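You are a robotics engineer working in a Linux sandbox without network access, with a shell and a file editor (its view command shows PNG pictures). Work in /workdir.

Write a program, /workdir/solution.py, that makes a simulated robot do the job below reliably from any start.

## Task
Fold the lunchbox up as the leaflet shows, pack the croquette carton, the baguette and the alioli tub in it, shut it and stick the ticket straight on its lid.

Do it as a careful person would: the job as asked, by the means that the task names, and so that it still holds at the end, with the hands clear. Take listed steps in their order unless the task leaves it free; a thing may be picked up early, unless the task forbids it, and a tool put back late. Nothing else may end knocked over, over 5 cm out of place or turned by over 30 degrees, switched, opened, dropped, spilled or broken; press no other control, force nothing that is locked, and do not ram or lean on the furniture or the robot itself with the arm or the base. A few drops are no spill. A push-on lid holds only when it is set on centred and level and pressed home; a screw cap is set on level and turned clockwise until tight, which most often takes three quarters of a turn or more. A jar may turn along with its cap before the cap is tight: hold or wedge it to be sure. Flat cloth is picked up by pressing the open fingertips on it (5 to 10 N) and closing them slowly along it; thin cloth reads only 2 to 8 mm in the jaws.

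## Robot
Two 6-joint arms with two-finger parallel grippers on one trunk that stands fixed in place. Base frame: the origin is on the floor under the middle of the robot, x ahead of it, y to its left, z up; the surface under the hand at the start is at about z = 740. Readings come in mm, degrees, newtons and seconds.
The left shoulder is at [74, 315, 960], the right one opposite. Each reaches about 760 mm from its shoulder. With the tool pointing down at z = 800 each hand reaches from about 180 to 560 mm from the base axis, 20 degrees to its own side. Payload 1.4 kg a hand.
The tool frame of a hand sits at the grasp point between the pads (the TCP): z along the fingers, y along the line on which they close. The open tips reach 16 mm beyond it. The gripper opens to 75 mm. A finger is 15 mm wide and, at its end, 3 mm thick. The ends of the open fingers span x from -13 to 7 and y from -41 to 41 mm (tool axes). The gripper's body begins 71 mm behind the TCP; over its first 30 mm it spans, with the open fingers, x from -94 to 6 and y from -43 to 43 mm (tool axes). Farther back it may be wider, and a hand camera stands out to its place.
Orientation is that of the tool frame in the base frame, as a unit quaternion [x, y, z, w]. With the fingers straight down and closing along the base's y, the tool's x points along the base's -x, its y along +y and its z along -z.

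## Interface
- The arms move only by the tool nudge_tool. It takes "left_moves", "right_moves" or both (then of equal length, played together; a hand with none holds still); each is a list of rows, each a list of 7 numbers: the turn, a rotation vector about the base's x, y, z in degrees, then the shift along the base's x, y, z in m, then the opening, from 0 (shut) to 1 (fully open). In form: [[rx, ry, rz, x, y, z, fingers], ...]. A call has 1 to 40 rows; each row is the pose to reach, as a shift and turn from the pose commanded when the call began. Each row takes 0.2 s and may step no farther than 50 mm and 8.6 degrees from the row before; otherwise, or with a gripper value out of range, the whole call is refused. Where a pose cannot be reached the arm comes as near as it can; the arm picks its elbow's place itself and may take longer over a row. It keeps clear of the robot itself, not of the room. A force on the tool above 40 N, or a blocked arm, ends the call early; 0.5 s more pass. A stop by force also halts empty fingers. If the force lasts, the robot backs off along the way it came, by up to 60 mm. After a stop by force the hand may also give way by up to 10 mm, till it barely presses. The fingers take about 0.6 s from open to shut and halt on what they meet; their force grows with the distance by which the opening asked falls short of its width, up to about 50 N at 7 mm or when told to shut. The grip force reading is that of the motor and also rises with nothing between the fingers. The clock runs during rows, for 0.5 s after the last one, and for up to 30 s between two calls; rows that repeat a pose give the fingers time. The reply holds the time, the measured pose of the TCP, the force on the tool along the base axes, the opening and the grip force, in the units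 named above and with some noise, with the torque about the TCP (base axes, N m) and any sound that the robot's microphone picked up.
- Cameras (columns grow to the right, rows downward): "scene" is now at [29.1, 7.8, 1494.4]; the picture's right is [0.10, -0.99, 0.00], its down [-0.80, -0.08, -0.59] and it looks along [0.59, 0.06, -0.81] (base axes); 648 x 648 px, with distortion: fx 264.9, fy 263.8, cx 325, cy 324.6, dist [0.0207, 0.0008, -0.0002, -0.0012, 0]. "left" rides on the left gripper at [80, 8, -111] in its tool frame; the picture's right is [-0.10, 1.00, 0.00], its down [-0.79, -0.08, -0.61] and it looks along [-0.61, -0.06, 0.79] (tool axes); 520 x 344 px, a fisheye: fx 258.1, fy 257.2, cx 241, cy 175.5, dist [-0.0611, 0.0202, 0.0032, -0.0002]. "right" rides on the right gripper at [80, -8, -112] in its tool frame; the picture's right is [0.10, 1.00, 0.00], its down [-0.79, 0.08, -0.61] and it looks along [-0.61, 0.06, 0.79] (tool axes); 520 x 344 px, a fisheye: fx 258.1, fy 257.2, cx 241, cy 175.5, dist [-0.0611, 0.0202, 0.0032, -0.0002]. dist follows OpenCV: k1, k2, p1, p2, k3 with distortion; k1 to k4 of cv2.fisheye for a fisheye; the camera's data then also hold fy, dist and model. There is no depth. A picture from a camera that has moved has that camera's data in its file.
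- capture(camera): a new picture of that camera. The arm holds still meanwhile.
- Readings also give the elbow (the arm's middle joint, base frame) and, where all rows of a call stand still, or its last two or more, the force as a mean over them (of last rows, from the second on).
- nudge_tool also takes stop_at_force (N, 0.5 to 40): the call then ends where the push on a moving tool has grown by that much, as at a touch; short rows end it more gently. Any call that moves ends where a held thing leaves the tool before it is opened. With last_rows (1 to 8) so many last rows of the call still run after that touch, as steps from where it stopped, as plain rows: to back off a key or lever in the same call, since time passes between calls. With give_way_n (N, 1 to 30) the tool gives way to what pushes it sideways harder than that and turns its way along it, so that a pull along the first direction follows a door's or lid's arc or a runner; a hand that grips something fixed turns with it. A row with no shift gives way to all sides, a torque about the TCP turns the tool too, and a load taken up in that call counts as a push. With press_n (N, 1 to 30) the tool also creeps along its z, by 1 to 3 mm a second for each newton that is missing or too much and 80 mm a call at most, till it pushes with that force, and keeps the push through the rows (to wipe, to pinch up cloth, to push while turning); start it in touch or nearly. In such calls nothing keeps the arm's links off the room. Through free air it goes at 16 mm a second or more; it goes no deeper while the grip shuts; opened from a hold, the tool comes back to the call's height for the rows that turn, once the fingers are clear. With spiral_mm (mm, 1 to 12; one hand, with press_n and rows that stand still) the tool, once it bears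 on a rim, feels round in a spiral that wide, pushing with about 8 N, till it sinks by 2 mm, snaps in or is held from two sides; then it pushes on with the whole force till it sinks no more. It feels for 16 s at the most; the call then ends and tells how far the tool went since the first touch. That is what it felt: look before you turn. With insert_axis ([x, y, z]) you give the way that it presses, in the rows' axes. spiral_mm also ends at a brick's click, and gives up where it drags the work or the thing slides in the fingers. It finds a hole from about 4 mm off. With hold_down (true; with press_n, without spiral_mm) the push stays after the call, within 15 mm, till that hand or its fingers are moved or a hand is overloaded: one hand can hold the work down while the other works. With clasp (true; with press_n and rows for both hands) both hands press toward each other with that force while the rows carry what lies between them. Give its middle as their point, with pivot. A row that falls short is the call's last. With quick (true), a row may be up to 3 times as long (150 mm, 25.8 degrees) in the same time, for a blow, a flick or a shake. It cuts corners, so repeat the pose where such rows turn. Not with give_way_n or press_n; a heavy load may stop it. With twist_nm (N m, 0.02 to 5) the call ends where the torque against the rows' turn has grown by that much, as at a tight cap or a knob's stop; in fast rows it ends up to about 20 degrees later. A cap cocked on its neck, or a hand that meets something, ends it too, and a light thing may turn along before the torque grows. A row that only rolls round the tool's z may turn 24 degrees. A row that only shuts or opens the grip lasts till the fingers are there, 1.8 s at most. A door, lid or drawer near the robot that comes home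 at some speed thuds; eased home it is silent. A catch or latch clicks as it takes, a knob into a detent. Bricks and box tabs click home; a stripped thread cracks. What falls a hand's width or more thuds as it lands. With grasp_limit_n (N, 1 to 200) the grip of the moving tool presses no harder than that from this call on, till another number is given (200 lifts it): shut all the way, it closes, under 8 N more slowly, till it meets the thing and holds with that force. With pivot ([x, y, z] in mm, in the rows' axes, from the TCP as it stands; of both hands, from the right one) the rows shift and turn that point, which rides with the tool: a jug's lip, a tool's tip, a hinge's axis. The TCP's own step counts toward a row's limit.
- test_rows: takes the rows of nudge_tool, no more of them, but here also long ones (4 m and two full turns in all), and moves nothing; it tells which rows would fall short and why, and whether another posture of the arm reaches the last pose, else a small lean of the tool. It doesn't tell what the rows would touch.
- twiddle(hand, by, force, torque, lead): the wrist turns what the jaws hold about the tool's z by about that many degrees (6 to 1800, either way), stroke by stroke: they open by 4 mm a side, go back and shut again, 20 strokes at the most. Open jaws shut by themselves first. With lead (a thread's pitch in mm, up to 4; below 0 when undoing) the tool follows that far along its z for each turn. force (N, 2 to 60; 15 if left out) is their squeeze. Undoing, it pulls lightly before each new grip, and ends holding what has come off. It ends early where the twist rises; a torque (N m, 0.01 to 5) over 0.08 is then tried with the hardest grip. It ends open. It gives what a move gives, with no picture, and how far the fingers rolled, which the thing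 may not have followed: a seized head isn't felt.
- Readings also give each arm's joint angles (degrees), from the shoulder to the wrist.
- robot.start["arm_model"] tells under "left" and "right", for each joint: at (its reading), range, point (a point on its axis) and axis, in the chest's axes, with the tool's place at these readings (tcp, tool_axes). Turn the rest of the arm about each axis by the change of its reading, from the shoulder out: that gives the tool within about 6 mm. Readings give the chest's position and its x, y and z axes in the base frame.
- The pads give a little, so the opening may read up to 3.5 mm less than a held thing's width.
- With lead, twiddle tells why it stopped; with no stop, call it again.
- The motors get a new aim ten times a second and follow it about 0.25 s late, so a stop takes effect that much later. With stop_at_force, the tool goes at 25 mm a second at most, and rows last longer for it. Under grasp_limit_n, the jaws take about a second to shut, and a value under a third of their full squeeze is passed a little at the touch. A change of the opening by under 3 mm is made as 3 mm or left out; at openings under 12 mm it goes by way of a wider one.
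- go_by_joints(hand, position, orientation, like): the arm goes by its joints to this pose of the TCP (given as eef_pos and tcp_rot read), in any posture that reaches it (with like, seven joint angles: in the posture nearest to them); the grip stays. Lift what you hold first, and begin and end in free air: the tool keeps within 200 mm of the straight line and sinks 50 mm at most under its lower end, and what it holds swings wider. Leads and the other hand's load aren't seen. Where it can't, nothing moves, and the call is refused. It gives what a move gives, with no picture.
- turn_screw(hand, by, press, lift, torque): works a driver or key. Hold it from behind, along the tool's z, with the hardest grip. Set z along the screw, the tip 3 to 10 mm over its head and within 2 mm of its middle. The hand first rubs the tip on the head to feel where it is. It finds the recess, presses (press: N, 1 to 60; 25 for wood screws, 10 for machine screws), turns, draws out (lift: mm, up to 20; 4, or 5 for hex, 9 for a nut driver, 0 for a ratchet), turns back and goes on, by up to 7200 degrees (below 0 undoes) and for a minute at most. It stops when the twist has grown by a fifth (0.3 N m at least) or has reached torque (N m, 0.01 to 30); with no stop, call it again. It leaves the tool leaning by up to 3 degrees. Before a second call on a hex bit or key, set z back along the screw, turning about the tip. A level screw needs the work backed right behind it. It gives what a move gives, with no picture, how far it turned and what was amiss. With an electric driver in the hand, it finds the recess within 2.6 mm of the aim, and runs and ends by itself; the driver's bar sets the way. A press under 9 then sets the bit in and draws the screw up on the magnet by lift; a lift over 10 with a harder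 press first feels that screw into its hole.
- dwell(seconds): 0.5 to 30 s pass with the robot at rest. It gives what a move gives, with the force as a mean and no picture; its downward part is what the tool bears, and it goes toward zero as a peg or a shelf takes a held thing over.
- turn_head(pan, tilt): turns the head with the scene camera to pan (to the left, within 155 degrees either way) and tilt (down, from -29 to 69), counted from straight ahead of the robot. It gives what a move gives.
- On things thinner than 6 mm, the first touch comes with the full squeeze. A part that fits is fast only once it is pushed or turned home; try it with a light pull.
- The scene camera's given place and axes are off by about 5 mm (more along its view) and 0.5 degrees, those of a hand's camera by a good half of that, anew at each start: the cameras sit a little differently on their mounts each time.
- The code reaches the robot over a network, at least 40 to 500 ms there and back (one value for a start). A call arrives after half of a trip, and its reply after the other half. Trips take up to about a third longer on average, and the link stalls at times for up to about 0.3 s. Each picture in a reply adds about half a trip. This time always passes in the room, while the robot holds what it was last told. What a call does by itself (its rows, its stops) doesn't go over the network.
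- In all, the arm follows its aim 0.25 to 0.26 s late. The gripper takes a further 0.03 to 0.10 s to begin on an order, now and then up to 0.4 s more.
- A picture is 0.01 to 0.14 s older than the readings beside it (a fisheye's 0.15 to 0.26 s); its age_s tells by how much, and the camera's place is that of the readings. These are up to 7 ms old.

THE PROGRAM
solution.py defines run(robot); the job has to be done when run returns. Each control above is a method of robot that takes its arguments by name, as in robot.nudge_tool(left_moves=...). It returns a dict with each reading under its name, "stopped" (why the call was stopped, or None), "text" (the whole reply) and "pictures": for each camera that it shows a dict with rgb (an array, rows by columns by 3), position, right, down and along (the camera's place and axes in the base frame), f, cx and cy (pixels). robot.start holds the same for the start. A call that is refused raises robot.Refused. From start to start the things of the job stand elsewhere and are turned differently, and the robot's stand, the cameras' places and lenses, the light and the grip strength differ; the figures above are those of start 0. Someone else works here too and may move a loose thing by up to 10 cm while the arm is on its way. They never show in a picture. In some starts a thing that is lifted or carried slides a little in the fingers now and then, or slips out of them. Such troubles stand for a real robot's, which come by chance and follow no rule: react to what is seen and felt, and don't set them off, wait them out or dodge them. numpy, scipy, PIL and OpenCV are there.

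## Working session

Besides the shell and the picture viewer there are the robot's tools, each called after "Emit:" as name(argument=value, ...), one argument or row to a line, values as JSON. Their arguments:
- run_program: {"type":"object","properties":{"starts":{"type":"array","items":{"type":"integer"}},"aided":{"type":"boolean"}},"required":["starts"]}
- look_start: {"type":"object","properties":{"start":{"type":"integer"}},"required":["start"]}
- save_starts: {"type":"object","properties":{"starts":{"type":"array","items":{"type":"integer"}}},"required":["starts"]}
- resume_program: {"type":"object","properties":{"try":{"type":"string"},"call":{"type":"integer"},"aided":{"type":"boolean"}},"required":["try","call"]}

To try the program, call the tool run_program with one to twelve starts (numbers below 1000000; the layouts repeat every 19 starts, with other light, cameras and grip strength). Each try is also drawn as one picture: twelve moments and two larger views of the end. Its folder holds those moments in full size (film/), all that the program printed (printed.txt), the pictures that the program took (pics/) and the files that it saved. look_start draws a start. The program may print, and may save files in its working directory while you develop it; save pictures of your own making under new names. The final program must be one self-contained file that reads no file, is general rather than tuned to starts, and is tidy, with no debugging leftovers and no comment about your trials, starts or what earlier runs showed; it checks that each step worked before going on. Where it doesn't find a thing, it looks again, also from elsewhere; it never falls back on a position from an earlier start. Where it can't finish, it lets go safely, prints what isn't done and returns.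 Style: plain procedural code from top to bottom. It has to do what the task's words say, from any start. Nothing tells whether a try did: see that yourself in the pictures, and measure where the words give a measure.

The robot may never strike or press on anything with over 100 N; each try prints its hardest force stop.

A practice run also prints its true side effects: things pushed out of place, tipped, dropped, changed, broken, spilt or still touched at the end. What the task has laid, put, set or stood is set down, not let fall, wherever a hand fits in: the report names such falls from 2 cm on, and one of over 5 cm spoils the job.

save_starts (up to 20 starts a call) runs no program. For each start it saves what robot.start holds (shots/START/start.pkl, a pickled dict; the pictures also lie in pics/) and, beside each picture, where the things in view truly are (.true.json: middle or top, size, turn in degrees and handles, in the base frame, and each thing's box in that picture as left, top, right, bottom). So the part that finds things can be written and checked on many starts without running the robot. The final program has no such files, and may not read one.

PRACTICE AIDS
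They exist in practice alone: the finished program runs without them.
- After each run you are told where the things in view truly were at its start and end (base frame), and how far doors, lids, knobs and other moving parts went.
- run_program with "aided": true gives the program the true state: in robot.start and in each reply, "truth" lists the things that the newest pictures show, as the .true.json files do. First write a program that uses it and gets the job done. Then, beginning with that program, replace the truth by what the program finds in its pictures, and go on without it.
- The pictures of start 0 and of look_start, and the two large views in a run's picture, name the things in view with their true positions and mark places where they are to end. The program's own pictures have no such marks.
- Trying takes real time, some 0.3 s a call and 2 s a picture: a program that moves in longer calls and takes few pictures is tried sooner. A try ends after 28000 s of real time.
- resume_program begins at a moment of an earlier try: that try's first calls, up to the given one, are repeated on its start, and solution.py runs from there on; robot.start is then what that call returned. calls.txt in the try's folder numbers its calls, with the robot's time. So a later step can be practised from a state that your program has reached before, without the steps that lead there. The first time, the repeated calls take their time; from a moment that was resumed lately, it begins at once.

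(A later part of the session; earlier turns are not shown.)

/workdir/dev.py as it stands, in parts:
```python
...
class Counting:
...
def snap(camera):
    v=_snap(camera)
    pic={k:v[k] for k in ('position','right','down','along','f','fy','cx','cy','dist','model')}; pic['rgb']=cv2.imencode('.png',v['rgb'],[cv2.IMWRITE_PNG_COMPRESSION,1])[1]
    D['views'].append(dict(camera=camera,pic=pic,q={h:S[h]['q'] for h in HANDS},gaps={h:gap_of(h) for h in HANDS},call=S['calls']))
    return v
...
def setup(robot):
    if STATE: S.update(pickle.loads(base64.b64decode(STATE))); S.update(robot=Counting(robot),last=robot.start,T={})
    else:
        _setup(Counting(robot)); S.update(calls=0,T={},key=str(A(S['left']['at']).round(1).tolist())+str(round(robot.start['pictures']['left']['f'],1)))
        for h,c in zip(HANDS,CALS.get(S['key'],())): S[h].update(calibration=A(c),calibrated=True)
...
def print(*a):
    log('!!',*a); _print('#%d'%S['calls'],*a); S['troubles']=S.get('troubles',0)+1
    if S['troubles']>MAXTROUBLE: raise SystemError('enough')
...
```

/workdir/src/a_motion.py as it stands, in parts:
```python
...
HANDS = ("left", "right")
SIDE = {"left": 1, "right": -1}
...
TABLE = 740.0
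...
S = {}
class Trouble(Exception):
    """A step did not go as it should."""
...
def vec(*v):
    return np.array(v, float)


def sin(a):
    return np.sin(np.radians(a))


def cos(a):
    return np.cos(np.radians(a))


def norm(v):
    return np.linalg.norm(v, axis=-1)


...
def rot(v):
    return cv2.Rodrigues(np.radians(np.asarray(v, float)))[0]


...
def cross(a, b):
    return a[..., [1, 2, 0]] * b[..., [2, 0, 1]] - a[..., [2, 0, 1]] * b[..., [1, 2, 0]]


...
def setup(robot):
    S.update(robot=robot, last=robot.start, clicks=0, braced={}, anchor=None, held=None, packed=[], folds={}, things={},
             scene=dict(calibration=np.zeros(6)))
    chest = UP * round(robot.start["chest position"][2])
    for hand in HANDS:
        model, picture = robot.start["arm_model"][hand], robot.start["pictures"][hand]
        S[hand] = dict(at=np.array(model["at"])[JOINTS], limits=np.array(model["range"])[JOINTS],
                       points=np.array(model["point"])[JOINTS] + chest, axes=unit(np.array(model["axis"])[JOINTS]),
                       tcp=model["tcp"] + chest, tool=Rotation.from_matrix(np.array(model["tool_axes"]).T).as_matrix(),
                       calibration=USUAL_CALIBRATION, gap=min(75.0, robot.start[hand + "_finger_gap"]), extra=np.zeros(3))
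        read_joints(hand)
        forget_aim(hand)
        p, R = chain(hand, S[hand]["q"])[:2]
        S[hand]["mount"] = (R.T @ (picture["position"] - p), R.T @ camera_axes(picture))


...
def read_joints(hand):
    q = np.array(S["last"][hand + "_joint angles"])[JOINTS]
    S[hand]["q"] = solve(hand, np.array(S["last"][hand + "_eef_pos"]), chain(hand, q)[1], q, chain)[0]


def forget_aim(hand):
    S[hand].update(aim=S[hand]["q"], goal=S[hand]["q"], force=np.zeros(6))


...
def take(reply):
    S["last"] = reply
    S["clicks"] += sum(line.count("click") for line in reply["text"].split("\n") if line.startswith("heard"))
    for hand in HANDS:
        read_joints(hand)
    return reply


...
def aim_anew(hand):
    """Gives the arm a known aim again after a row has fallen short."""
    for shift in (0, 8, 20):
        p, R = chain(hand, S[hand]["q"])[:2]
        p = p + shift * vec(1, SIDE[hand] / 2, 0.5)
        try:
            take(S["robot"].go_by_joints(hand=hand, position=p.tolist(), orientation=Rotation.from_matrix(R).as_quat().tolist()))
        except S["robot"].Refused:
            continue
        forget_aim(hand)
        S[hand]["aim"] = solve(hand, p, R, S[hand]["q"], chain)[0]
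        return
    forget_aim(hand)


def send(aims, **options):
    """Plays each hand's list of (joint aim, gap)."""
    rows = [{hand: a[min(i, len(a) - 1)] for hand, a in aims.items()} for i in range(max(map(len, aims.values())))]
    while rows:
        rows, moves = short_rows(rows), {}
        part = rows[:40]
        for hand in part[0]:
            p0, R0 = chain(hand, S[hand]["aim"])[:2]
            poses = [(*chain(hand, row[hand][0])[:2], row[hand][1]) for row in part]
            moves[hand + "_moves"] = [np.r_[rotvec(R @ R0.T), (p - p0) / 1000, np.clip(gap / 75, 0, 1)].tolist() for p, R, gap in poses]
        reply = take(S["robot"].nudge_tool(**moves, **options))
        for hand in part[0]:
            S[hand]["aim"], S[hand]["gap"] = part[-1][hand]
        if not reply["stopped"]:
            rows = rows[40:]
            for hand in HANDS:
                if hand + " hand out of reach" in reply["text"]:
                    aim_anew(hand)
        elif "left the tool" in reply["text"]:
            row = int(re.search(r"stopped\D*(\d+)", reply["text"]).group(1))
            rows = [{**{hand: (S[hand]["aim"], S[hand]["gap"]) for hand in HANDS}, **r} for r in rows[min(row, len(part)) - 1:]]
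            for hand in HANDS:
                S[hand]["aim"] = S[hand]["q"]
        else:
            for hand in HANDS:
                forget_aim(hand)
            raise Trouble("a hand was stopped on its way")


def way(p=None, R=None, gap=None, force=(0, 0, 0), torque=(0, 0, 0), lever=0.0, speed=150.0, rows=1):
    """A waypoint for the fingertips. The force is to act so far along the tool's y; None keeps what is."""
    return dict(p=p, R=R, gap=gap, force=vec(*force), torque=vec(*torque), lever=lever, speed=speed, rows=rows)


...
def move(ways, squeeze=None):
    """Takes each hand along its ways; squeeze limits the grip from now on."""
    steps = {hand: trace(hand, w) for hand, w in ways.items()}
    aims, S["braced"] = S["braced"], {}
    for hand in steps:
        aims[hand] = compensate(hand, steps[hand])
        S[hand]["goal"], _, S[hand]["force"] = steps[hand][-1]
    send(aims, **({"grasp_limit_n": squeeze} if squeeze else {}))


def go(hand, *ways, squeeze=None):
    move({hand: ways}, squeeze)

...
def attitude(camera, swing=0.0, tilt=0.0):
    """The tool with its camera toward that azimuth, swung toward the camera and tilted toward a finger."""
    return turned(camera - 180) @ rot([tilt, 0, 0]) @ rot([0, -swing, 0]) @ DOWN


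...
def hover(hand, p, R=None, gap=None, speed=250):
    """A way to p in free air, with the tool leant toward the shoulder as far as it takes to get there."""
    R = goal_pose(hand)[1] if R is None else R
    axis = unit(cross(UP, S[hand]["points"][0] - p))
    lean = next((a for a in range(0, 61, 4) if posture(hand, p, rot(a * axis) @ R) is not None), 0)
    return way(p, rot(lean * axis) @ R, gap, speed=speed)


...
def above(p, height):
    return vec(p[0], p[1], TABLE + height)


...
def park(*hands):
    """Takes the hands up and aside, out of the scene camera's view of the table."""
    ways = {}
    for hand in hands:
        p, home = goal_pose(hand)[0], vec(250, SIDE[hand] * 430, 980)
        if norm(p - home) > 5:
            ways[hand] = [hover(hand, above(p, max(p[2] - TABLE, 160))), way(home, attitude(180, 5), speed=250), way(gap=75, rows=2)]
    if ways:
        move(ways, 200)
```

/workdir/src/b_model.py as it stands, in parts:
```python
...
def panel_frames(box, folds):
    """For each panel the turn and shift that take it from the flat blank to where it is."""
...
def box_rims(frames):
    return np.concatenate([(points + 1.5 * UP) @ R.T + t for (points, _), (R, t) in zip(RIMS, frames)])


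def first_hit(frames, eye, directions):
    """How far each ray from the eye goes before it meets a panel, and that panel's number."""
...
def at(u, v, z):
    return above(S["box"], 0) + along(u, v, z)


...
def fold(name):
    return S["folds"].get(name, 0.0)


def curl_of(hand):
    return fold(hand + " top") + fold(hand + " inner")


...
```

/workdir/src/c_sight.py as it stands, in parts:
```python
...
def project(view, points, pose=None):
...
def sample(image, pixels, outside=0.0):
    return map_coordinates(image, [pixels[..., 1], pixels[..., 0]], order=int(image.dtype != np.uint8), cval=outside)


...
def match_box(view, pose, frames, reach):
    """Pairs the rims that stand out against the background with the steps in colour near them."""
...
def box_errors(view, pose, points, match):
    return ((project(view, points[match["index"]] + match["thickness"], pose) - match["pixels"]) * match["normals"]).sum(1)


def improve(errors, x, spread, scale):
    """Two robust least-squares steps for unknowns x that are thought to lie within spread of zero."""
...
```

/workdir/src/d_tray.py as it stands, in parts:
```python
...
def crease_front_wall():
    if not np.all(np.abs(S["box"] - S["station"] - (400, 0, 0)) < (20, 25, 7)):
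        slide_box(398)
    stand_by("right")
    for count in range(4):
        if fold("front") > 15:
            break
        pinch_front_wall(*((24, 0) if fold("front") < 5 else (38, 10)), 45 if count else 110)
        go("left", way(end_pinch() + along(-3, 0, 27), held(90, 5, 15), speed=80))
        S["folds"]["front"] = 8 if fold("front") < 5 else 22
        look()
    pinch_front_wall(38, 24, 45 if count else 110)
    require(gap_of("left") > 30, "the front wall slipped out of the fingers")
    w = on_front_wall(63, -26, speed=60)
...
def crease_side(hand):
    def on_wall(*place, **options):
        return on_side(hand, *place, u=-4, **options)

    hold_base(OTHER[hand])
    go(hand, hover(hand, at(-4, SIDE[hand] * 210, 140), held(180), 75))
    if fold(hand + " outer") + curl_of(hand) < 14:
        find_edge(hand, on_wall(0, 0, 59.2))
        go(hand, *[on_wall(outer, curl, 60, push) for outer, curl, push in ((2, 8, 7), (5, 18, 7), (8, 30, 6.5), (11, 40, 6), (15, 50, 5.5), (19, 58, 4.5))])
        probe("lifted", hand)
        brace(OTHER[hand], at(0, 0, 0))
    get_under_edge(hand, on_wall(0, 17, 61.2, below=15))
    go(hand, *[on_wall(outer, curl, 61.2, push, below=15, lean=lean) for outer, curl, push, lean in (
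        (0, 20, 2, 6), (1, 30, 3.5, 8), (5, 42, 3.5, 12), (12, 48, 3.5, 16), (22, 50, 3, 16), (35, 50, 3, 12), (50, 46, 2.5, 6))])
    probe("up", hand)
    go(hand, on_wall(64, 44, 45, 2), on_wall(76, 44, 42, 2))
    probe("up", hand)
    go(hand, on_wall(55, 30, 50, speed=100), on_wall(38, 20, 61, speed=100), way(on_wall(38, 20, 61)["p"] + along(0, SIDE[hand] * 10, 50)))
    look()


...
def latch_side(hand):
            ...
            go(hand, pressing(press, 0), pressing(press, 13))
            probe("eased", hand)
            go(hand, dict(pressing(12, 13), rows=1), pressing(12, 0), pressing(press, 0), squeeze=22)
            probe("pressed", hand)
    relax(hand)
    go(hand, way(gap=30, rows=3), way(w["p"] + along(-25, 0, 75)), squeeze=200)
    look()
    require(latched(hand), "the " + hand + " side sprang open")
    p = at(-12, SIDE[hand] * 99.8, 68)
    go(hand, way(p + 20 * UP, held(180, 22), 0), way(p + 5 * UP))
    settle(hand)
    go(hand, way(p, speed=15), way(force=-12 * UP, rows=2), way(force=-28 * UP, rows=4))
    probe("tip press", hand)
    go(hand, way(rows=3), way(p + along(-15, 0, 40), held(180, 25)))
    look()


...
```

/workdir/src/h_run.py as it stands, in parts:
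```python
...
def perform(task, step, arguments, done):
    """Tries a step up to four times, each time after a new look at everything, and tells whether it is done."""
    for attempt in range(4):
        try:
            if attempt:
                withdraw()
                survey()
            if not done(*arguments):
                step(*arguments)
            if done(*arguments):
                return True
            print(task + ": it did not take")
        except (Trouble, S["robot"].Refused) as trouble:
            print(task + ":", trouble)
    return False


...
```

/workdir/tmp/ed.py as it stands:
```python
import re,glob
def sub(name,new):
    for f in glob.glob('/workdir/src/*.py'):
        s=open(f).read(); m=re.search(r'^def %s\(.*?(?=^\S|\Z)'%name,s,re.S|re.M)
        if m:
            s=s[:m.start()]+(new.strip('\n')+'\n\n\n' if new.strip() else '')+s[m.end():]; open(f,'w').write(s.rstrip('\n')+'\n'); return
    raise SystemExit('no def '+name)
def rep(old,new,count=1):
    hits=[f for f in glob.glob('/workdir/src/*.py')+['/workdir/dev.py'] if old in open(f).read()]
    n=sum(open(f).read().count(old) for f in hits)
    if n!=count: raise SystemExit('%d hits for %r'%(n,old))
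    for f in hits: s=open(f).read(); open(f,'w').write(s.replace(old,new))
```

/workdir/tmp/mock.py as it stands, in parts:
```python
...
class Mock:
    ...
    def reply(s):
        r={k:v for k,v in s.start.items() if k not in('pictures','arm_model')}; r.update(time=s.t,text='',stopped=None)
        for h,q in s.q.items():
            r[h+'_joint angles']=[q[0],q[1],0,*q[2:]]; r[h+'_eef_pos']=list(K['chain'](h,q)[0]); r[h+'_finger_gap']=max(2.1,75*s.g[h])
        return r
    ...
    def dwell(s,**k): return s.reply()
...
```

```bash
cd /workdir && python3 tmp/lg.py '07[234]*' 7 14 'pinched|tipped|gripped|look|>>' | cut -c1-110 | awk '/^##/{n=0} {n++; if(n<=12) print}' | grep -v '^pinched' | head -90
```

```text
## 072_start0
look e49 #485 [386,38,1] back37
look e50 #494 [387,38,1] moved [-13,-2,1] back22 LBE83 RBE84
look e51 #499 [387,38,1]
look e52 #508 [394,41,0] moved [-6,1,0] RBE76
tipped #518 l [-85,84,13]e[3,-1,-4] r2F[-3,1,20] g 68.3 | [-1,0,0] front28
look e53 #525 [394,41,0] back22 front8 RBE76
tipped #536 l [-79,84,20]e[3,0,-4] r2F[-3,0,21] g 64.0 | back22 front50
look e54 #543 [394,41,0] front22 RBE76
## 072_start1
tipped #286 l [-86,83,15]e[2,-1,-3] r1F[-4,2,22] g 67.1 | back38 front28
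look e18 #293 [390,-1,0] front9
tipped #304 l [-77,83,16]e[5,-1,-8] r1F[-2,1,18] g 47.6 | [3,-1,0] back36 front18
look e19 #311 [394,-1,-1] moved [4,0,0]
tipped #320 l [-78,82,20]e[1,-1,-5] r1F[-3,0,20] g 53.8 | [2,0,0] back35 front65
gripped #327 r [-79,-45,41]e[1,1,2] r1F[0,-1,1] g 2.7 | [1,0,0] back.
look e20 #337 [370,0,-1] moved [4,0,-1] back35 front74
look e21 #345 [370,0,-1]
## 072_start13
tipped #337 l [-74,82,6]e[15,-3,-12] r4F[0,1,19] g 22.6 | [-2,-1,0] back37
look e24 #344 [396,-2,-2] moved [6,-1,-2]
tipped #354 l [-87,82,15]e[2,-2,-2] r1F[-3,1,22] g 69.4 | front28
look e25 #361 [396,-2,-2] front9
tipped #372 l [-83,84,21]e[1,-1,-3] r1F[-4,1,21] g 60.1 | [2,-1,0] back34 front47
>> #373 stopped in row 3 (left hand): the held thing left the tool; the commanded pose is now the
look e26 #380 [399,-2,-2] moved [3,-1,0] back38 front20
## 072_start16
tipped #294 l [-79,82,9]e[9,-1,-9] r2F[-1,1,18] g 49.3 | back37
look e21 #301 [393,-3,0] moved [1,0,0]
tipped #309 l [-86,84,13]e[2,0,-4] r1F[-4,1,20] g 66.3 | front27
look e22 #316 [392,-3,0] front8
tipped #327 l [-67,81,5]e[16,-2,-20] r4F[-1,2,14] g 15.6 | back35
look e23 #334 [401,-2,-1] moved [8,1,-1] back38
tipped #344 l [-82,82,18]e[0,0,-7] r1F[-5,0,19] g 58.6 | [2,-1,0] back35 front44
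## 072_start2
look e23 #306 [382,-1,0] back37
look e24 #315 [385,-2,1] moved [-14,-2,1] back27 LBE84 RBE84
look e25 #320 [385,-2,1]
look e26 #329 [387,-2,1] moved [-12,-2,1] back22 LBE81
look e27 #334 [387,-2,1]
look e28 #343 [392,0,0] moved [-7,0,0]
tipped #354 l [-86,83,14]e[2,0,-3] r1F[-5,2,21] g 67.6 | front28
look e29 #361 [393,0,-1] back21 front8 RBE82
tipped #371 l [-83,84,20]e[0,0,-4] r1F[-3,0,20] g 58.5 | [1,0,0] back22 front45
## 072_start5
tipped #225 l [-84,83,15]e[3,-1,-2] r1F[-5,1,21] g 68.1 | back37 front28
look e15 #232 [392,-3,1] front8
tipped #243 l [-81,84,20]e[1,0,-4] r1F[-3,1,20] g 58.8 | [2,0,0] back36 front47
look e16 #250 [394,-3,1] moved [2,0,0] front21
tipped #261 l [-76,84,20]e[1,0,-4] r1F[-1,-2,19] g 54.0 | [3,0,0] back35 front66
gripped #268 r [-78,-45,41]e[2,1,2] r1F[2,0,0] g 2.7 | [3,0,0] back.
look e17 #278 [376,1,0] moved [6,1,0] back35 front73
look e18 #286 [376,1,0]
## 073_start1
tipped #182 l [-85,84,14]e[2,-1,-3] r1F[-3,1,22] g 67.5 | [-1,0,0] back38 front28
look e13 #189 [402,1,-1] moved [1,0,0] front9
tipped #199 l [-81,83,20]e[1,0,-4] r1F[-3,0,22] g 60.5 | [2,-1,0] back36 front46
>> #200 stopped in row 3 (left hand): the held thing left the tool; the commanded pose is now the
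look e14 #207 [405,0,-1] moved [3,0,0] front20
tipped #218 l [-77,84,20]e[1,0,-5] r1F[-3,0,20] g 53.4 | [2,0,0] front66
gripped #225 r [-78,-45,41]e[2,1,2] r1F[1,0,1] g 2.7 | [1,0,-1] back.
look e15 #235 [369,0,-1] moved [3,0,-1] back35 front74
## 073_start2
tipped #160 l [-85,83,14]e[2,0,-3] r1F[-4,1,21] g 67.8 | back37 front28
look e13 #167 [394,0,0] front8
tipped #178 l [-71,83,8]e[11,-1,-17] r3F[-1,2,17] g 23.0 | [1,-1,0] back36
look e14 #185 [398,1,-2] moved [4,1,-2]
tipped #194 l [-83,83,20]e[-1,0,-5] r1F[-2,1,20] g 58.5 | [1,0,0] back35 front44
look e15 #201 [400,1,-2] moved [1,0,0] back38 front19
tipped #212 l [-79,84,19]e[0,0,-6] r1F[-3,0,20] g 53.6 | [1,0,0] back35 front66
## 073_start5
tipped #108 l [-84,84,15]e[3,0,-3] r1F[-3,1,21] g 67.8 | back37 front28
look e9 #115 [402,-3,1] front8
tipped #126 l [-81,84,20]e[0,0,-4] r1F[-3,0,22] g 58.8 | [2,0,0] back36 front44
look e10 #133 [404,-3,1] moved [2,0,0] front19
tipped #143 l [-78,83,19]e[0,-1,-5] r1F[-2,0,20] g 53.1 | back35 front68
gripped #149 r [-79,-45,40]e[1,1,1] r1F[2,-1,2] g 2.7 | back.
look e11 #159 [372,1,0] moved [2,1,0] back35 front73
look e12 #167 [372,1,0]
## 074_start0
tipped #167 l [-85,83,14]e[3,-1,-4] r1F[-3,1,20] g 68.6 | back38 front28
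look e15 #174 [402,35,1] front8
tipped #185 l [-81,83,18]e[1,0,-7] r1F[-3,0,19] g 59.4 | [3,-1,0] back36 front40
look e16 #192 [405,34,1] moved [3,-1,0] front16
tipped #203 l [-79,84,19]e[1,0,-6] r1F[-3,0,20] g 56.8 | [2,0,0] back36 front58
gripped #210 r [-80,-46,40]e[1,0,2] r0F[0,-1,1] g 2.6 | [3,1,0] front62 back.
look e17 #220 [375,41,0] moved [6,1,0] back35 front73
look e18 #228 [375,42,0] front70
## 074_start13
tipped #277 l [-73,80,7]e[15,-4,-11] r3F[1,2,18] g 22.6 | [-2,-1,0] back37
```

```bash
cd /workdir && cat > tmp/e.py <<'E'
import sys; sys.path.insert(0,'tmp')
from ed import *
rep('''        if not reply["stopped"]:
            rows = rows[40:]
            for hand in HANDS:
                if hand + " hand out of reach" in reply["text"]:
                    aim_anew(hand)
        elif "left the tool" in reply["text"]:
            row = int(re.search(r"stopped\\D*(\\d+)", reply["text"]).group(1))
            rows = [{**{hand: (S[hand]["aim"], S[hand]["gap"]) for hand in HANDS}, **r} for r in rows[min(row, len(part)) - 1:]]
            for hand in HANDS:
                S[hand]["aim"] = S[hand]["q"]
        else:
            for hand in HANDS:
                forget_aim(hand)
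            raise Trouble("a hand was stopped on its way")
''','''        if not reply["stopped"]:
            rows = rows[40:]
            for hand in HANDS:
                if hand + " hand out of reach" in reply["text"]:
                    aim_anew(hand)
            continue
        take(S["robot"].dwell(seconds=1))
        if "left the tool" not in reply["text"]:
            for hand in HANDS:
                forget_aim(hand)
            raise Trouble("a hand was stopped on its way")
        row = int(re.search(r"stopped\\D*(\\d+)", reply["text"]).group(1))
        rows = [{**{hand: (S[hand]["aim"], S[hand]["gap"]) for hand in HANDS}, **r} for r in rows[min(row, len(part)) - 1:]]
        for hand in HANDS:
            S[hand].update(aim=S[hand]["q"], unsure=True)
''')
rep('''def forget_aim(hand):
    S[hand].update(aim=S[hand]["q"], goal=S[hand]["q"], force=np.zeros(6))''','''def forget_aim(hand, unsure=True):
    S[hand].update(aim=S[hand]["q"], goal=S[hand]["q"], force=np.zeros(6), unsure=unsure)''')
rep('''        read_joints(hand)
        forget_aim(hand)
''','''        read_joints(hand)
        forget_aim(hand, False)
''')
rep('''        forget_aim(hand)
        S[hand]["aim"] = solve''','''        forget_aim(hand, False)
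        S[hand]["aim"] = solve''')
rep('after a row has fallen short."""','after a stop, or after a row has fallen short."""')
rep('''    send(aims, **({"grasp_limit_n": squeeze} if squeeze else {}))
''','''    send(aims, **({"grasp_limit_n": squeeze} if squeeze else {}))
    for hand in steps:
        if S[hand]["unsure"] and ways[hand][-1].get("free"):
            aim_anew(hand)
''')
rep('    return way(p, rot(lean * axis) @ R, gap, speed=speed)','    return dict(way(p, rot(lean * axis) @ R, gap, speed=speed), free=p[2] > TABLE + 95)')
rep('way(home, attitude(180, 5), speed=250), way(gap=75, rows=2)]','way(home, attitude(180, 5), speed=250), dict(way(gap=75, rows=2), free=True)]')
rep('''    for count in range(4):
        if fold("front") > 15:''','''    for count in range(7):
        if fold("front") > 15:''')
rep('on_wall(outer, curl, 60, push) for outer, curl, push in ((2, 8, 7), (5, 18, 7), (8, 30, 6.5), (11, 40, 6), (15, 50, 5.5), (19, 58, 4.5))','on_wall(outer, curl, 60, push + S["attempt"]) for outer, curl, push in ((2, 8, 7), (4, 18, 7.5), (6, 30, 7.5), (8, 40, 7), (9, 50, 6), (10, 58, 5))')
rep('''        try:
            if attempt:''','''        S["attempt"] = attempt
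        try:
            if attempt:''')
rep('p = at(-12, SIDE[hand] * 99.8, 68)','p = at(-12, SIDE[hand] * 97.5, 68)')
rep("S.update(robot=Counting(robot),last=robot.start,T={})","S.update(robot=Counting(robot),last=robot.start,T={}); [S[h].setdefault('unsure',False) for h in HANDS]")
E
python3 tmp/e.py
cat > tmp/h.py <<'E'
import glob,pickle,copy,sys,time
_s=''.join(open(f).read() for f in sorted(glob.glob('/workdir/src/*.py')))
exec(compile(_s,'src','exec'))
def probe(*a): pass
np.set_printoptions(precision=1,suppress=True,linewidth=200)
def load(r): return pickle.load(open('/workdir/data/r/%s.pkl'%r,'rb'))
class Fake:
    class Refused(Exception): pass
    def __init__(s,vs): s.vs=vs
    def capture(s,camera):
        v=next(v for v in s.vs if v['camera']==camera); p=dict(v['pic']); p['rgb']=cv2.imdecode(p['rgb'],1); return dict(pictures={camera:p})
def enter(D,i):
    e=D['events'][i]; S.clear(); S.update(copy.deepcopy(e['before'])); vs=D['views'][e['first']:e['last']]
    S['robot']=Fake(vs); S['last']={h+'_finger_gap':vs[0]['gaps'][h] for h in HANDS}
    for h in HANDS: S[h]['q']=vs[0]['q'][h]
    return e
def crop(v,im,centre,size=400):
    if v['camera']=='scene':
        c=project(v,centre[None])[0].round().astype(int); return cv2.getRectSubPix(im,(480,344),tuple(map(float,c*2)))
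    return cv2.resize(im,None,fx=.5,fy=.5,interpolation=cv2.INTER_AREA)[::-1,::-1]
def overlay(v,box,folds,draw=True):
    im=cv2.resize(v['rgb'],None,fx=2,fy=2,interpolation=cv2.INTER_CUBIC)
    if draw:
        cs,_=cv2.findContours(cv2.resize(v['hidden'],None,fx=2,fy=2),cv2.RETR_LIST,cv2.CHAIN_APPROX_NONE); cv2.drawContours(im,cs,-1,(0,120,255),1)
        fr=panel_frames(box,folds); P=box_rims(fr); d=first_hit(fr,v['pose'][0],P-v['pose'][0])[0]
        ok=((1-d)*norm(P-v['pose'][0])<4)&((P-v['pose'][0])@v['pose'][1][:,2]>10)
        for p in project(v,P[ok]): cv2.circle(im,tuple((p*2+.5).round().astype(int).tolist()),1 if v['camera']=='scene' else 2,(0,255,0),-1)
    return crop(v,im,above(box,0)+vec(40,0,0))
def sheet(rows,name='/workdir/tmp/a.png'): cv2.imwrite(name,np.vstack([np.hstack(r) for r in rows])[:,:,::-1])
E
cat > tmp/v.py <<'E'
exec(open('/workdir/tmp/h.py').read())
rows=[];cache={}
for a in sys.argv[1:]:
    r,i=a.split(':'); D=cache.get(r) or cache.setdefault(r,load(r)); e=enter(D,int(i.rstrip('n')))
    rows.append([overlay(snap(c),e['after']['box'],e['after']['folds'],i[-1]!='n') for c in ('left','scene','right')])
sheet(rows)
E
python3 - <<'E'
import pickle
for r in ('074_5','081_5'):
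    D=pickle.load(open('/workdir/data/r/%s.pkl'%r,'rb')); print(r,[(i,e['kind'][0],e['step']) for i,e in enumerate(D['events'])])
E
python3 tmp/v.py 074_5:5n 074_5:8n 074_5:11n 074_5:15n
```

```text
074_5 [(0, 't', 3), (1, 't', 3), (2, 'l', 4), (3, 'l', 4), (4, 'l', 4), (5, 'l', 4), (6, 'l', 5), (7, 'l', 5), (8, 'l', 6), (9, 'l', 7), (10, 'l', 7), (11, 'l', 7), (12, 'l', 7), (13, 'l', 8), (14, 'l', 9), (15, 'l', 9), (16, 'p', 10), (17, 'l', 10), (18, 'l', 11), (19, 'p', 11), (20, 'l', 11), (21, 'l', 12), (22, 'l', 12), (23, 'l', 12), (24, 's', 12), (25, 'l', 12), (26, 'l', 12), (27, 's', 12), (28, 'l', 12), (29, 'l', 12), (30, 'l', 12)]
081_5 [(0, 'l', 10), (1, 'l', 11), (2, 'l', 11), (3, 'l', 12), (4, 'l', 12), (5, 'l', 12), (6, 'l', 12), (7, 'l', 12), (8, 'l', 13), (9, 'l', 13), (10, 'l', 13), (11, 'l', 13), (12, 't', 14), (13, 's', 14), (14, 'l', 14), (15, 't', 15), (16, 's', 15), (17, 't', 15), (18, 's', 15), (19, 'l', 15), (20, 't', 16), (21, 's', 16), (22, 'l', 16), (23, 'l', 17), (24, 'l', 17), (25, 'l', 17), (26, 'l', 17), (27, 'l', 18), (28, 'l', 19), (29, 't', 20), (30, 's', 20), (31, 'l', 20), (32, 'l', 20)]
```

View /workdir/tmp/a.png

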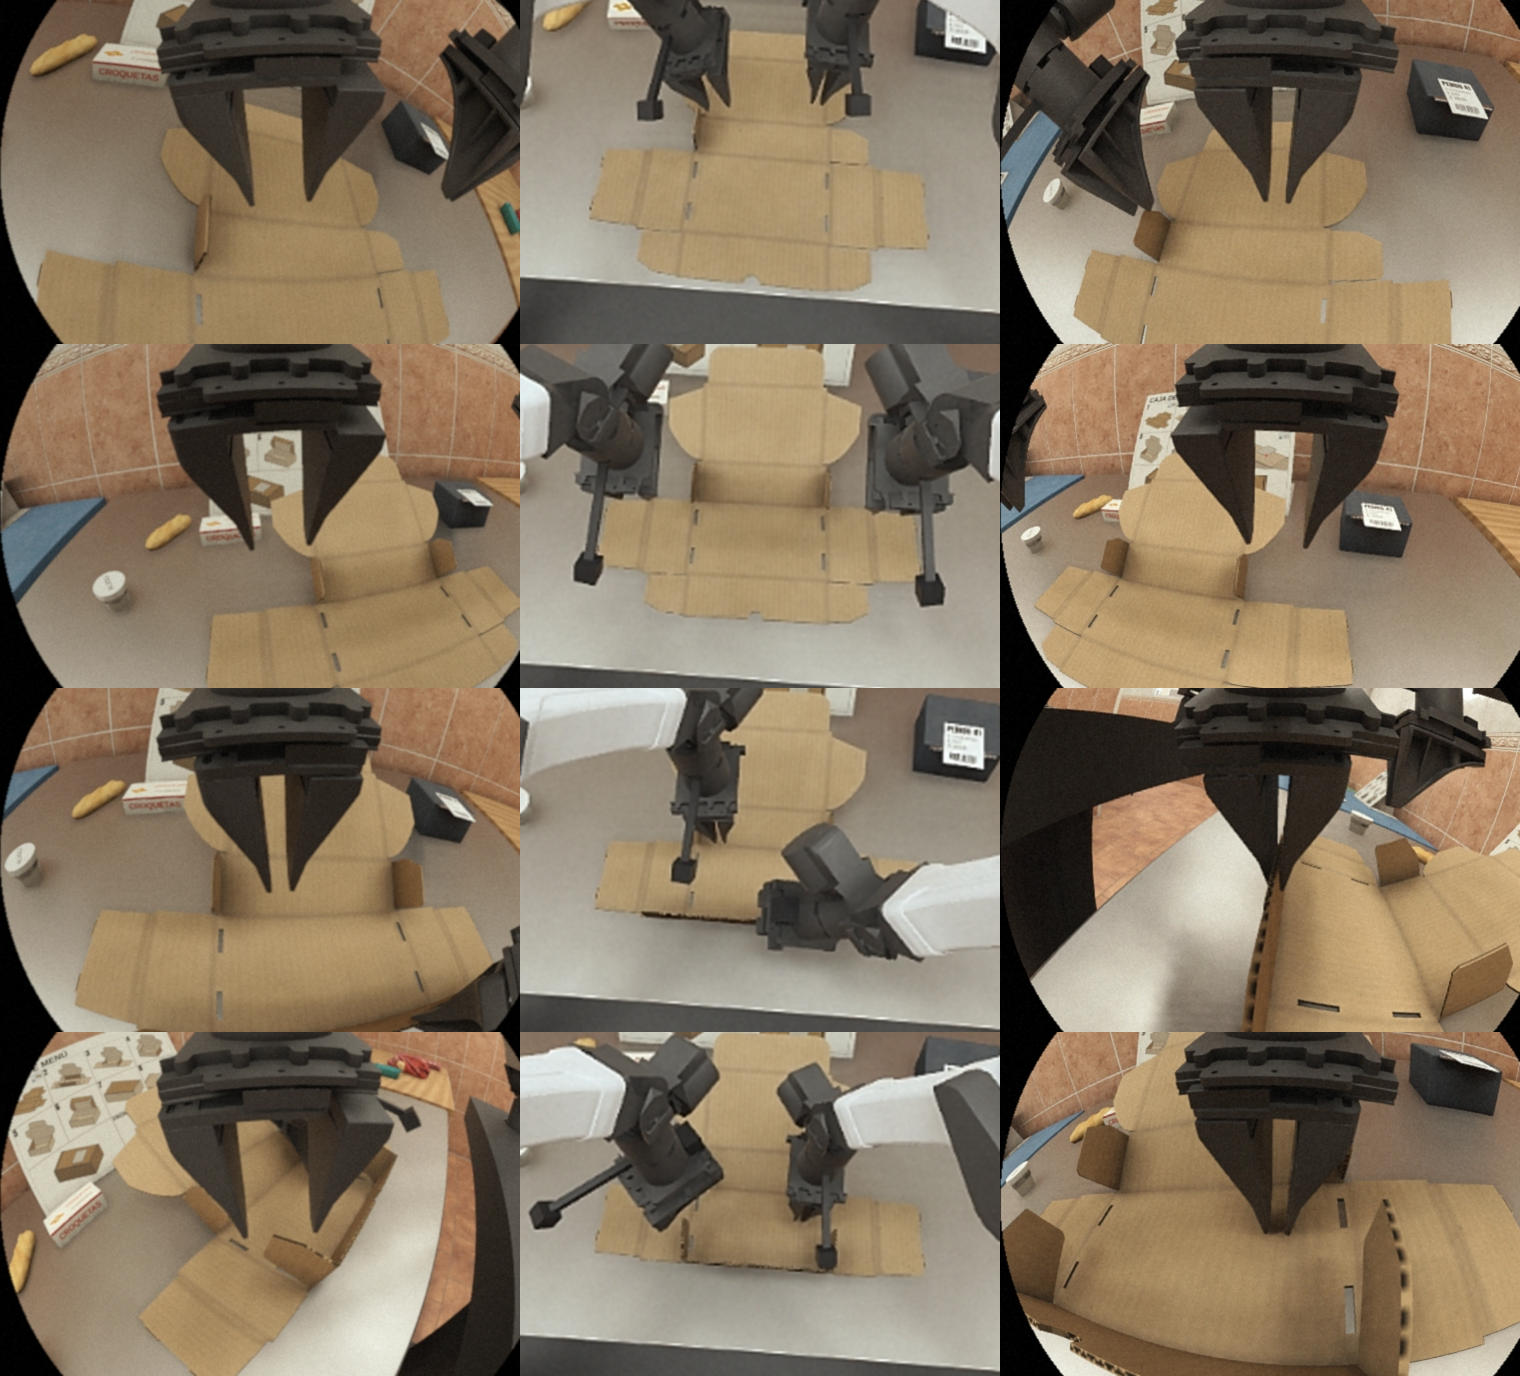

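```bash
cd /workdir && python3 tmp/v.py 081_5:4n 081_5:8n 081_5:25n 081_5:28n
```

```text
(no output)
```

View /workdir/tmp/a.png

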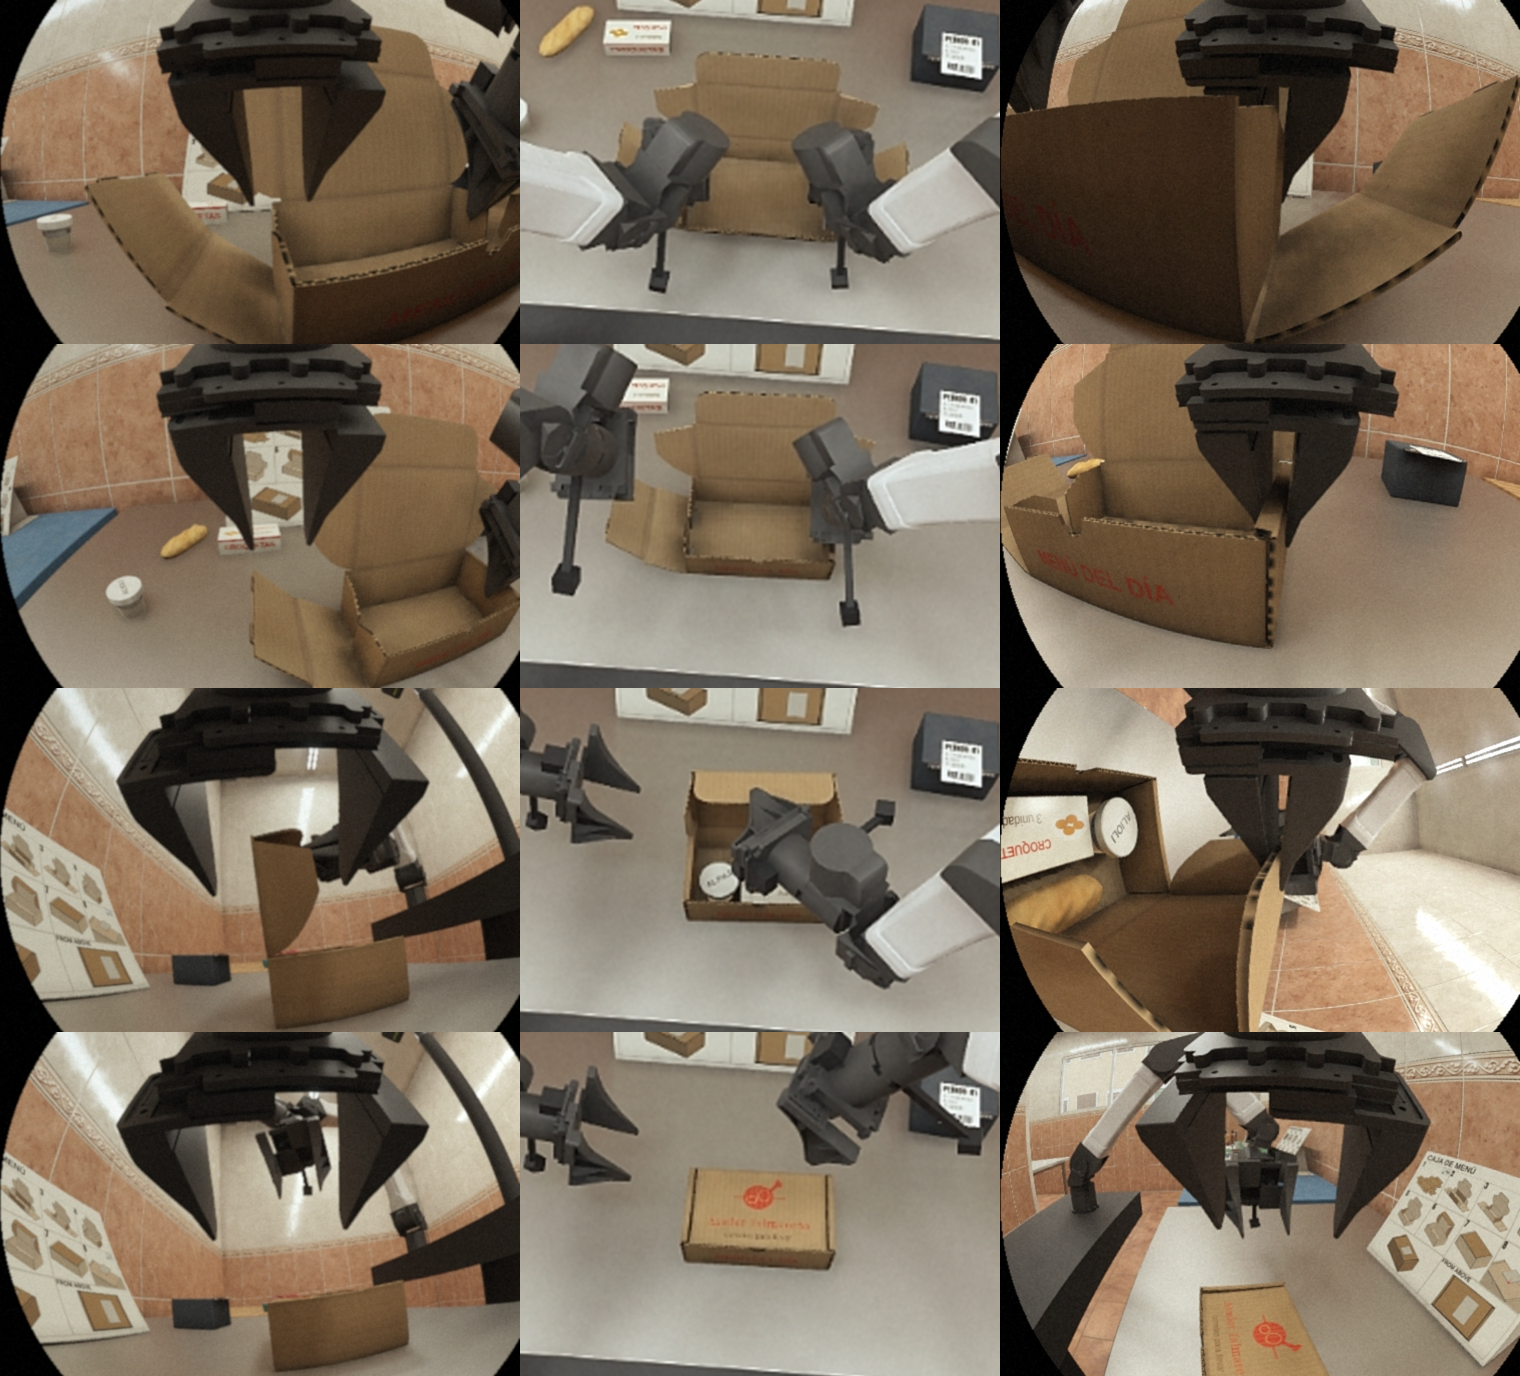

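```bash
cd /workdir && cat > tmp/t1.py <<'E'
exec(open('/workdir/tmp/h.py').read())
def rays_of(view):
    eye,axes=view['pose']; step=0.4 if view['camera']=='scene' else 1.3
    a,b=np.mgrid[-60:60:step,-60:60:step].reshape(2,-1); r=np.hypot(a,b)+1e-9
    rays=np.c_[a/r*sin(r),b/r*sin(r),cos(r)]@axes.T
    rays=rays[norm(cross(rays,at(50,0,0)-eye))<330]; px=project(view,eye+500*rays); k=sample(view['hidden'],px,1)==0
    return rays[k],px[k]
for r in ('074_0','073_1','073_2','081_5','074_13','074_16'):
    D=load(r); out={c:[] for c in ('scene',)+HANDS}
    for i in range(0,len(D['events']),3):
        e=enter(D,i); fr=panel_frames(e['after']['box'],e['after']['folds'])
        for c in out:
            v=snap(c); rays,px=rays_of(v); on=first_hit(fr,v['pose'][0],rays)[1]>=0; t=sample(v['tone'],px)
            if on.sum()>200: out[c].append(np.r_[np.percentile(t[on],[15,50,85]),np.percentile(t[~on],[15,50,85])])
    for c,o in out.items(): print(r,c,(100*np.median(o,0)).round(),'range of medians',(100*np.percentile(o,[5,95],axis=0)[:,[1,4]].T).round().tolist())
E
python3 tmp/t1.py
```

```text
074_0 scene [20. 22. 23.  6.  7. 10.] range of medians [[21.0, 22.0], [7.0, 7.0]]
074_0 left [19. 21. 23.  4.  7. 13.] range of medians [[20.0, 22.0], [6.0, 10.0]]
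074_0 right [19. 21. 23.  4.  7. 11.] range of medians [[20.0, 22.0], [6.0, 9.0]]
073_1 scene [22. 24. 25.  7.  8. 12.] range of medians [[23.0, 26.0], [8.0, 10.0]]
073_1 left [21. 23. 25.  7. 11. 15.] range of medians [[22.0, 25.0], [7.0, 12.0]]
073_1 right [23. 25. 27.  8. 11. 15.] range of medians [[23.0, 27.0], [8.0, 13.0]]
073_2 scene [21. 22. 24.  6. 10. 13.] range of medians [[21.0, 24.0], [9.0, 10.0]]
073_2 left [22. 25. 27.  8. 12. 16.] range of medians [[22.0, 26.0], [10.0, 13.0]]
073_2 right [24. 26. 28.  8. 12. 16.] range of medians [[23.0, 30.0], [11.0, 14.0]]
081_5 scene [21. 24. 26.  5.  7. 10.] range of medians [[23.0, 25.0], [6.0, 8.0]]
081_5 left [25. 27. 30.  9. 11. 17.] range of medians [[26.0, 30.0], [10.0, 13.0]]
081_5 right [24. 27. 30.  7. 11. 16.] range of medians [[26.0, 29.0], [9.0, 12.0]]
074_13 scene [20. 22. 24.  6.  8. 12.] range of medians [[21.0, 24.0], [7.0, 9.0]]
074_13 left [23. 24. 26.  8. 10. 15.] range of medians [[23.0, 26.0], [9.0, 12.0]]
074_13 right [21. 22. 23.  5.  8. 12.] range of medians [[21.0, 24.0], [7.0, 9.0]]
074_16 scene [22. 24. 26.  7.  8. 11.] range of medians [[23.0, 26.0], [7.0, 9.0]]
074_16 left [24. 26. 28.  8. 11. 15.] range of medians [[24.0, 29.0], [9.0, 12.0]]
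074_16 right [25. 27. 29.  8. 12. 17.] range of medians [[24.0, 32.0], [9.0, 14.0]]
```

```bash
cd /workdir && cat > src/c_track.py <<'E'


# ---------------------------------------------------------------- following the lunchbox

def add_rays(view):
    """Gives a view rays around the lunchbox, with how light and how card-like the picture is along each."""
    eye, axes = view["pose"]
    step = 0.4 if view["camera"] == "scene" else 1.4
    a, b = np.mgrid[-60:60:step, -60:60:step].reshape(2, -1)
    angle = np.hypot(a, b) + 1e-9
    rays = np.c_[a / angle * sin(angle), b / angle * sin(angle), cos(angle)] @ axes.T
    rays = rays[norm(cross(rays, at(50, 0, 0) - eye)) < 320]
    rays = rays[sample(view["hidden"], project(view, eye + 500 * rays), 1) == 0]
    tone, light = (sample(view[key], project(view, eye + 500 * rays)) for key in ("tone", "light"))
    on_card = first_hit(panel_frames(S["box"], S["folds"]), eye, rays)[1] >= 0
    least = np.clip(np.percentile(np.r_[tone[on_card], 0.24], 70) - 0.07, 0.145, 0.22)
    return dict(view, rays=rays, lights=light, cardness=np.clip((tone - least) / 0.04, -1, 1))


def misfit(views, box, folds):
    """Low when the panels cover all that is card, and each is evenly lit."""
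    frames, total = panel_frames(box, folds), 0
    for view in views:
        panel = first_hit(frames, view["pose"][0], view["rays"])[1]
        panel, light, cardness = (a[panel >= 0] for a in (panel, view["lights"], view["cardness"]))
        mean = np.bincount(panel, light, 1) / (np.bincount(panel, None, 1) + 1e-9)
        total += (np.minimum(np.abs(light - mean[panel]) / 0.4, 1) - 0.2 - cardness).sum()
    return total


def place_roughly(views):
    steps = np.r_[np.eye(3), -np.eye(3)] * (1, 1, 0.4)
    least = misfit(views, S["box"], S["folds"])
    for size in (10, 4):
        for _ in range(12):
            scores = [misfit(views, S["box"] + size * step, S["folds"]) for step in steps]
            if min(scores) > least - 10:
                break
            least, S["box"] = min(scores), S["box"] + size * steps[np.argmin(scores)]


def fold_roughly(views, name):
    top = 50 if name == "base" else 110 if name.endswith(("ear", "wing", "tuck", "inner")) else 91
    for angles in (lambda: np.arange(0, top, 9.0), lambda: np.clip(fold(name) + vec(-6, -3, 3, 6), 0, top)):
        S["folds"][name] = min((fold(name), *angles()), key=lambda a: misfit(views, S["box"], {**S["folds"], name: a}) + 3 * (a != fold(name)))


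def fit_box(views, names):
    """Fits the place and the folds to the box's outline, and tells which share of that outline is found."""
    def state(x):
        return box + x[:3], {**folds, **{name: folds[name] + change for name, change in zip(folds, x[3:])}}

    def poses(x):
        return [(p + R @ c[3:], R @ rot(c[:3])) for (p, R), c in zip((v["pose"] for v in views), x[3 + len(folds):].reshape(-1, 6))]

    def errors(x):
        points = box_rims(panel_frames(*state(x)))
        return np.concatenate([box_errors(v, pose, points, m) * v["sharpness"] for v, pose, m in zip(views, poses(x), matches)])

    box, folds = S["box"], S["folds"]
    spread = np.concatenate([(10, 10, 5), [6 if name in names else 2 for name in folds],
                             *[np.repeat((0.02, 0.2) if v["camera"] == "scene" else (0.25, 0.8), 3) for v in views]])
    x = np.zeros(len(spread))
    for v in views:
        v["sharpness"] = 1 if v["camera"] == "scene" else 0.4
    for reach in (3, 2, 1.5):
        matches = [match_box(v, pose, panel_frames(*state(x)), reach / v["sharpness"]) for v, pose in zip(views, poses(x))]
        x = improve(errors, x, spread, 0.5)
    S["box"], S["folds"] = state(x)
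    return (np.abs(errors(x)) < 1).sum() / (20 + sum(m["shown"] for m in matches))


def look(*names):
    """Finds where the lunchbox is and how far the named panels are folded."""
    take(S["robot"].dwell(seconds=0.5))
    views = [add_rays(snap(camera)) for camera in ("scene", *HANDS) if camera == "scene" or norm(S[camera]["force"][:3]) < 4]
    for name in names:
        fold_roughly(views, name)
    place_roughly(views)
    for name in names[:-1]:
        fold_roughly(views, name)
    return fit_box(views, names)
E
cat >> tmp/h.py <<'E'
Fake.dwell=lambda s,**k:None
def take(r): pass
E
cat > tmp/t2.py <<'E'
exec(open('/workdir/tmp/h.py').read())
NAMES={4:['left back ear'],5:['right back ear'],6:['back'],7:['front'],8:['right front ear'],9:['left front ear'],10:['left outer','left top'],11:['right outer','right top'],17:['right wing','tuck','left wing'],18:['lid'],19:['lid']}
rng=np.random.default_rng(0); E=[]
for a in sys.argv[1:]:
    r,*sel=a.split(':'); D=load(r)
    for i,e in enumerate(D['events']):
        if e['kind'] not in('look','survey') or e['truth']['box'] is None or (sel and i not in eval(sel[0])): continue
        enter(D,i); t=e['truth']; names=NAMES.get(e['step'],[])
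        S['box']=t['box']+rng.normal(size=3)*(7,7,2); S['folds']={k:v+rng.normal()*2 for k,v in e['after']['folds'].items() if abs(v)>1.5}
        for n in names: S['folds'][n]=e['before']['folds'].get(n,0)
        t0=time.time(); q=look(*names); d=S['box']-t['box']; E.append(d)
        bad={k:(round(fold(k)),round(v)) for k,v in t['folds'].items() if abs(fold(k)-v)>3.5 and not k.endswith(('top','inner'))}
        for h in HANDS:
            if h+' top' in t['folds'] and h+' inner' in t['folds']:
                c=t['folds'][h+' top']+t['folds'][h+' inner']
                if abs(c-curl_of(h))>5: bad[h+' curl']=(round(curl_of(h)),round(c))
        if sel or bad or norm(d)>2 or q<0.65: print(r,i,'s%d'%e['step'],d,'q%.2f'%q,bad or '','%.1fs'%(time.time()-t0))
print(len(E),np.mean(E,0),np.std(E,0))
E
OMP_NUM_THREADS=1 python3 tmp/t2.py 074_5 > tmp/o1 & OMP_NUM_THREADS=1 python3 tmp/t2.py 081_5; wait; cat tmp/o1
```

```text
081_5 5 s12 [ 0.6  1.1 -0.2] q0.93 {'left back ear': (93, 89), 'left curl': (13, 18)} 0.5s
081_5 7 s12 [ 0.2  1.  -0.1] q0.89 {'right curl': (174, 179)} 0.6s
081_5 23 s17 [ 0.4  1.8 -0.7] q0.92 {'front': (85, 89)} 2.5s
081_5 25 s17 [ 0.   3.8 -0.5] q0.91 {'tuck': (91, 83), 'left wing': (86, 82), 'right curl': (186, 179)} 1.4s
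081_5 26 s17 [-0.6 -1.2 -0.6] q0.87 {'right wing': (108, 80), 'left back ear': (95, 90)} 2.4s
081_5 27 s18 [ 0.1 -0.5 -0.5] q0.90 {'right curl': (171, 179)} 1.0s
081_5 28 s19 [ 0.5  1.  -0.4] q0.90 {'left outer': (93, 90), 'right curl': (171, 179)} 1.2s
21 [ 0.2  0.8 -0.2] [0.5 1.  0.3]
074_5 5 s4 [ 0.3  1.1 -0.3] q0.90 {'left back ear': (105, 91)} 1.0s
074_5 13 s8 [-0.7 -0.  -0.1] q0.87 {'right front ear': (81, 86)} 0.8s
074_5 15 s9 [-0.5  0.9 -0.2] q0.88 {'left front ear': (72, 86)} 0.9s
074_5 22 s12 [-2.1  2.5 -0.9] q0.76  0.6s
074_5 23 s12 [1.  0.7 0.1] q0.91 {'front': (84, 89)} 0.5s
074_5 24 s12 [-0.4  1.6 -0.3] q0.65 {'right front ear': (82, 86)} 1.0s
074_5 25 s12 [-0.6  3.1 -0.4] q0.64 {'right back ear': (86, 91)} 0.8s
074_5 26 s12 [0.4 2.5 0.4] q0.43  0.6s
074_5 27 s12 [-0.3 -0.4 -0.2] q0.51  0.9s
074_5 28 s12 [-1.   0.6 -0.4] q0.64  0.7s
074_5 29 s12 [-3.9  2.5 -0.4] q0.46  0.7s
074_5 30 s12 [ 1.1 -3.2  0.3] q0.54 {'left back ear': (97, 91)} 0.5s
27 [-0.4  0.7 -0.2] [0.9 1.2 0.2]
```

```bash
cd /workdir && cat > tmp/t3.py <<'E'
exec(open('/workdir/tmp/h.py').read())
for r,i,n in (('074_5',5,'left back ear'),('074_5',15,'left front ear'),('081_5',26,'right wing')):
    D=load(r); e=enter(D,i); S['box']=e['after']['box']; S['folds']=e['after']['folds']; print(r,i,n,fold(n))
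    for c in ('scene',)+HANDS:
        v=add_rays(snap(c)); m=np.array([misfit([v],S['box'],{**S['folds'],n:a}) for a in range(0,121,8)]); print('  ',c,(m-m.min()).round().astype(int))
E
python3 tmp/t3.py; python3 tmp/v.py 074_5:5 074_5:15 081_5:26
```

```text
074_5 5 left back ear 91.0
   scene [75 72 69 66 62 58 55 52 50 44 40 26 29 19  7  0]
   left [133 138 136 136 132 123 110  97  79  57  35  23   7   0   0   4]
   right [16 20 21 28 31 28 28 28 19 13  8  1  0  3 10 15]
074_5 15 left front ear 86.2
   scene [16 17 17 17 18 17 17 17 16 15  7  0 11 14 14 13]
   left [32 22 18 17 13  9  6  7  6  3  0  1  9 14 17 17]
   right [71 68 64 61 55 50 42 33 17  9  4  2  0  1  0  2]
081_5 26 right wing 80.4
   scene [74 77 76 74 71 63 57 45 33 19  0  0  4  9  6  6]
   left [1 1 1 1 1 1 1 0 0 0 0 0 0 0 0 0]
   right [17 17 17 17 17 17 17 17 17 17 17 13  5  0  1  2]
```

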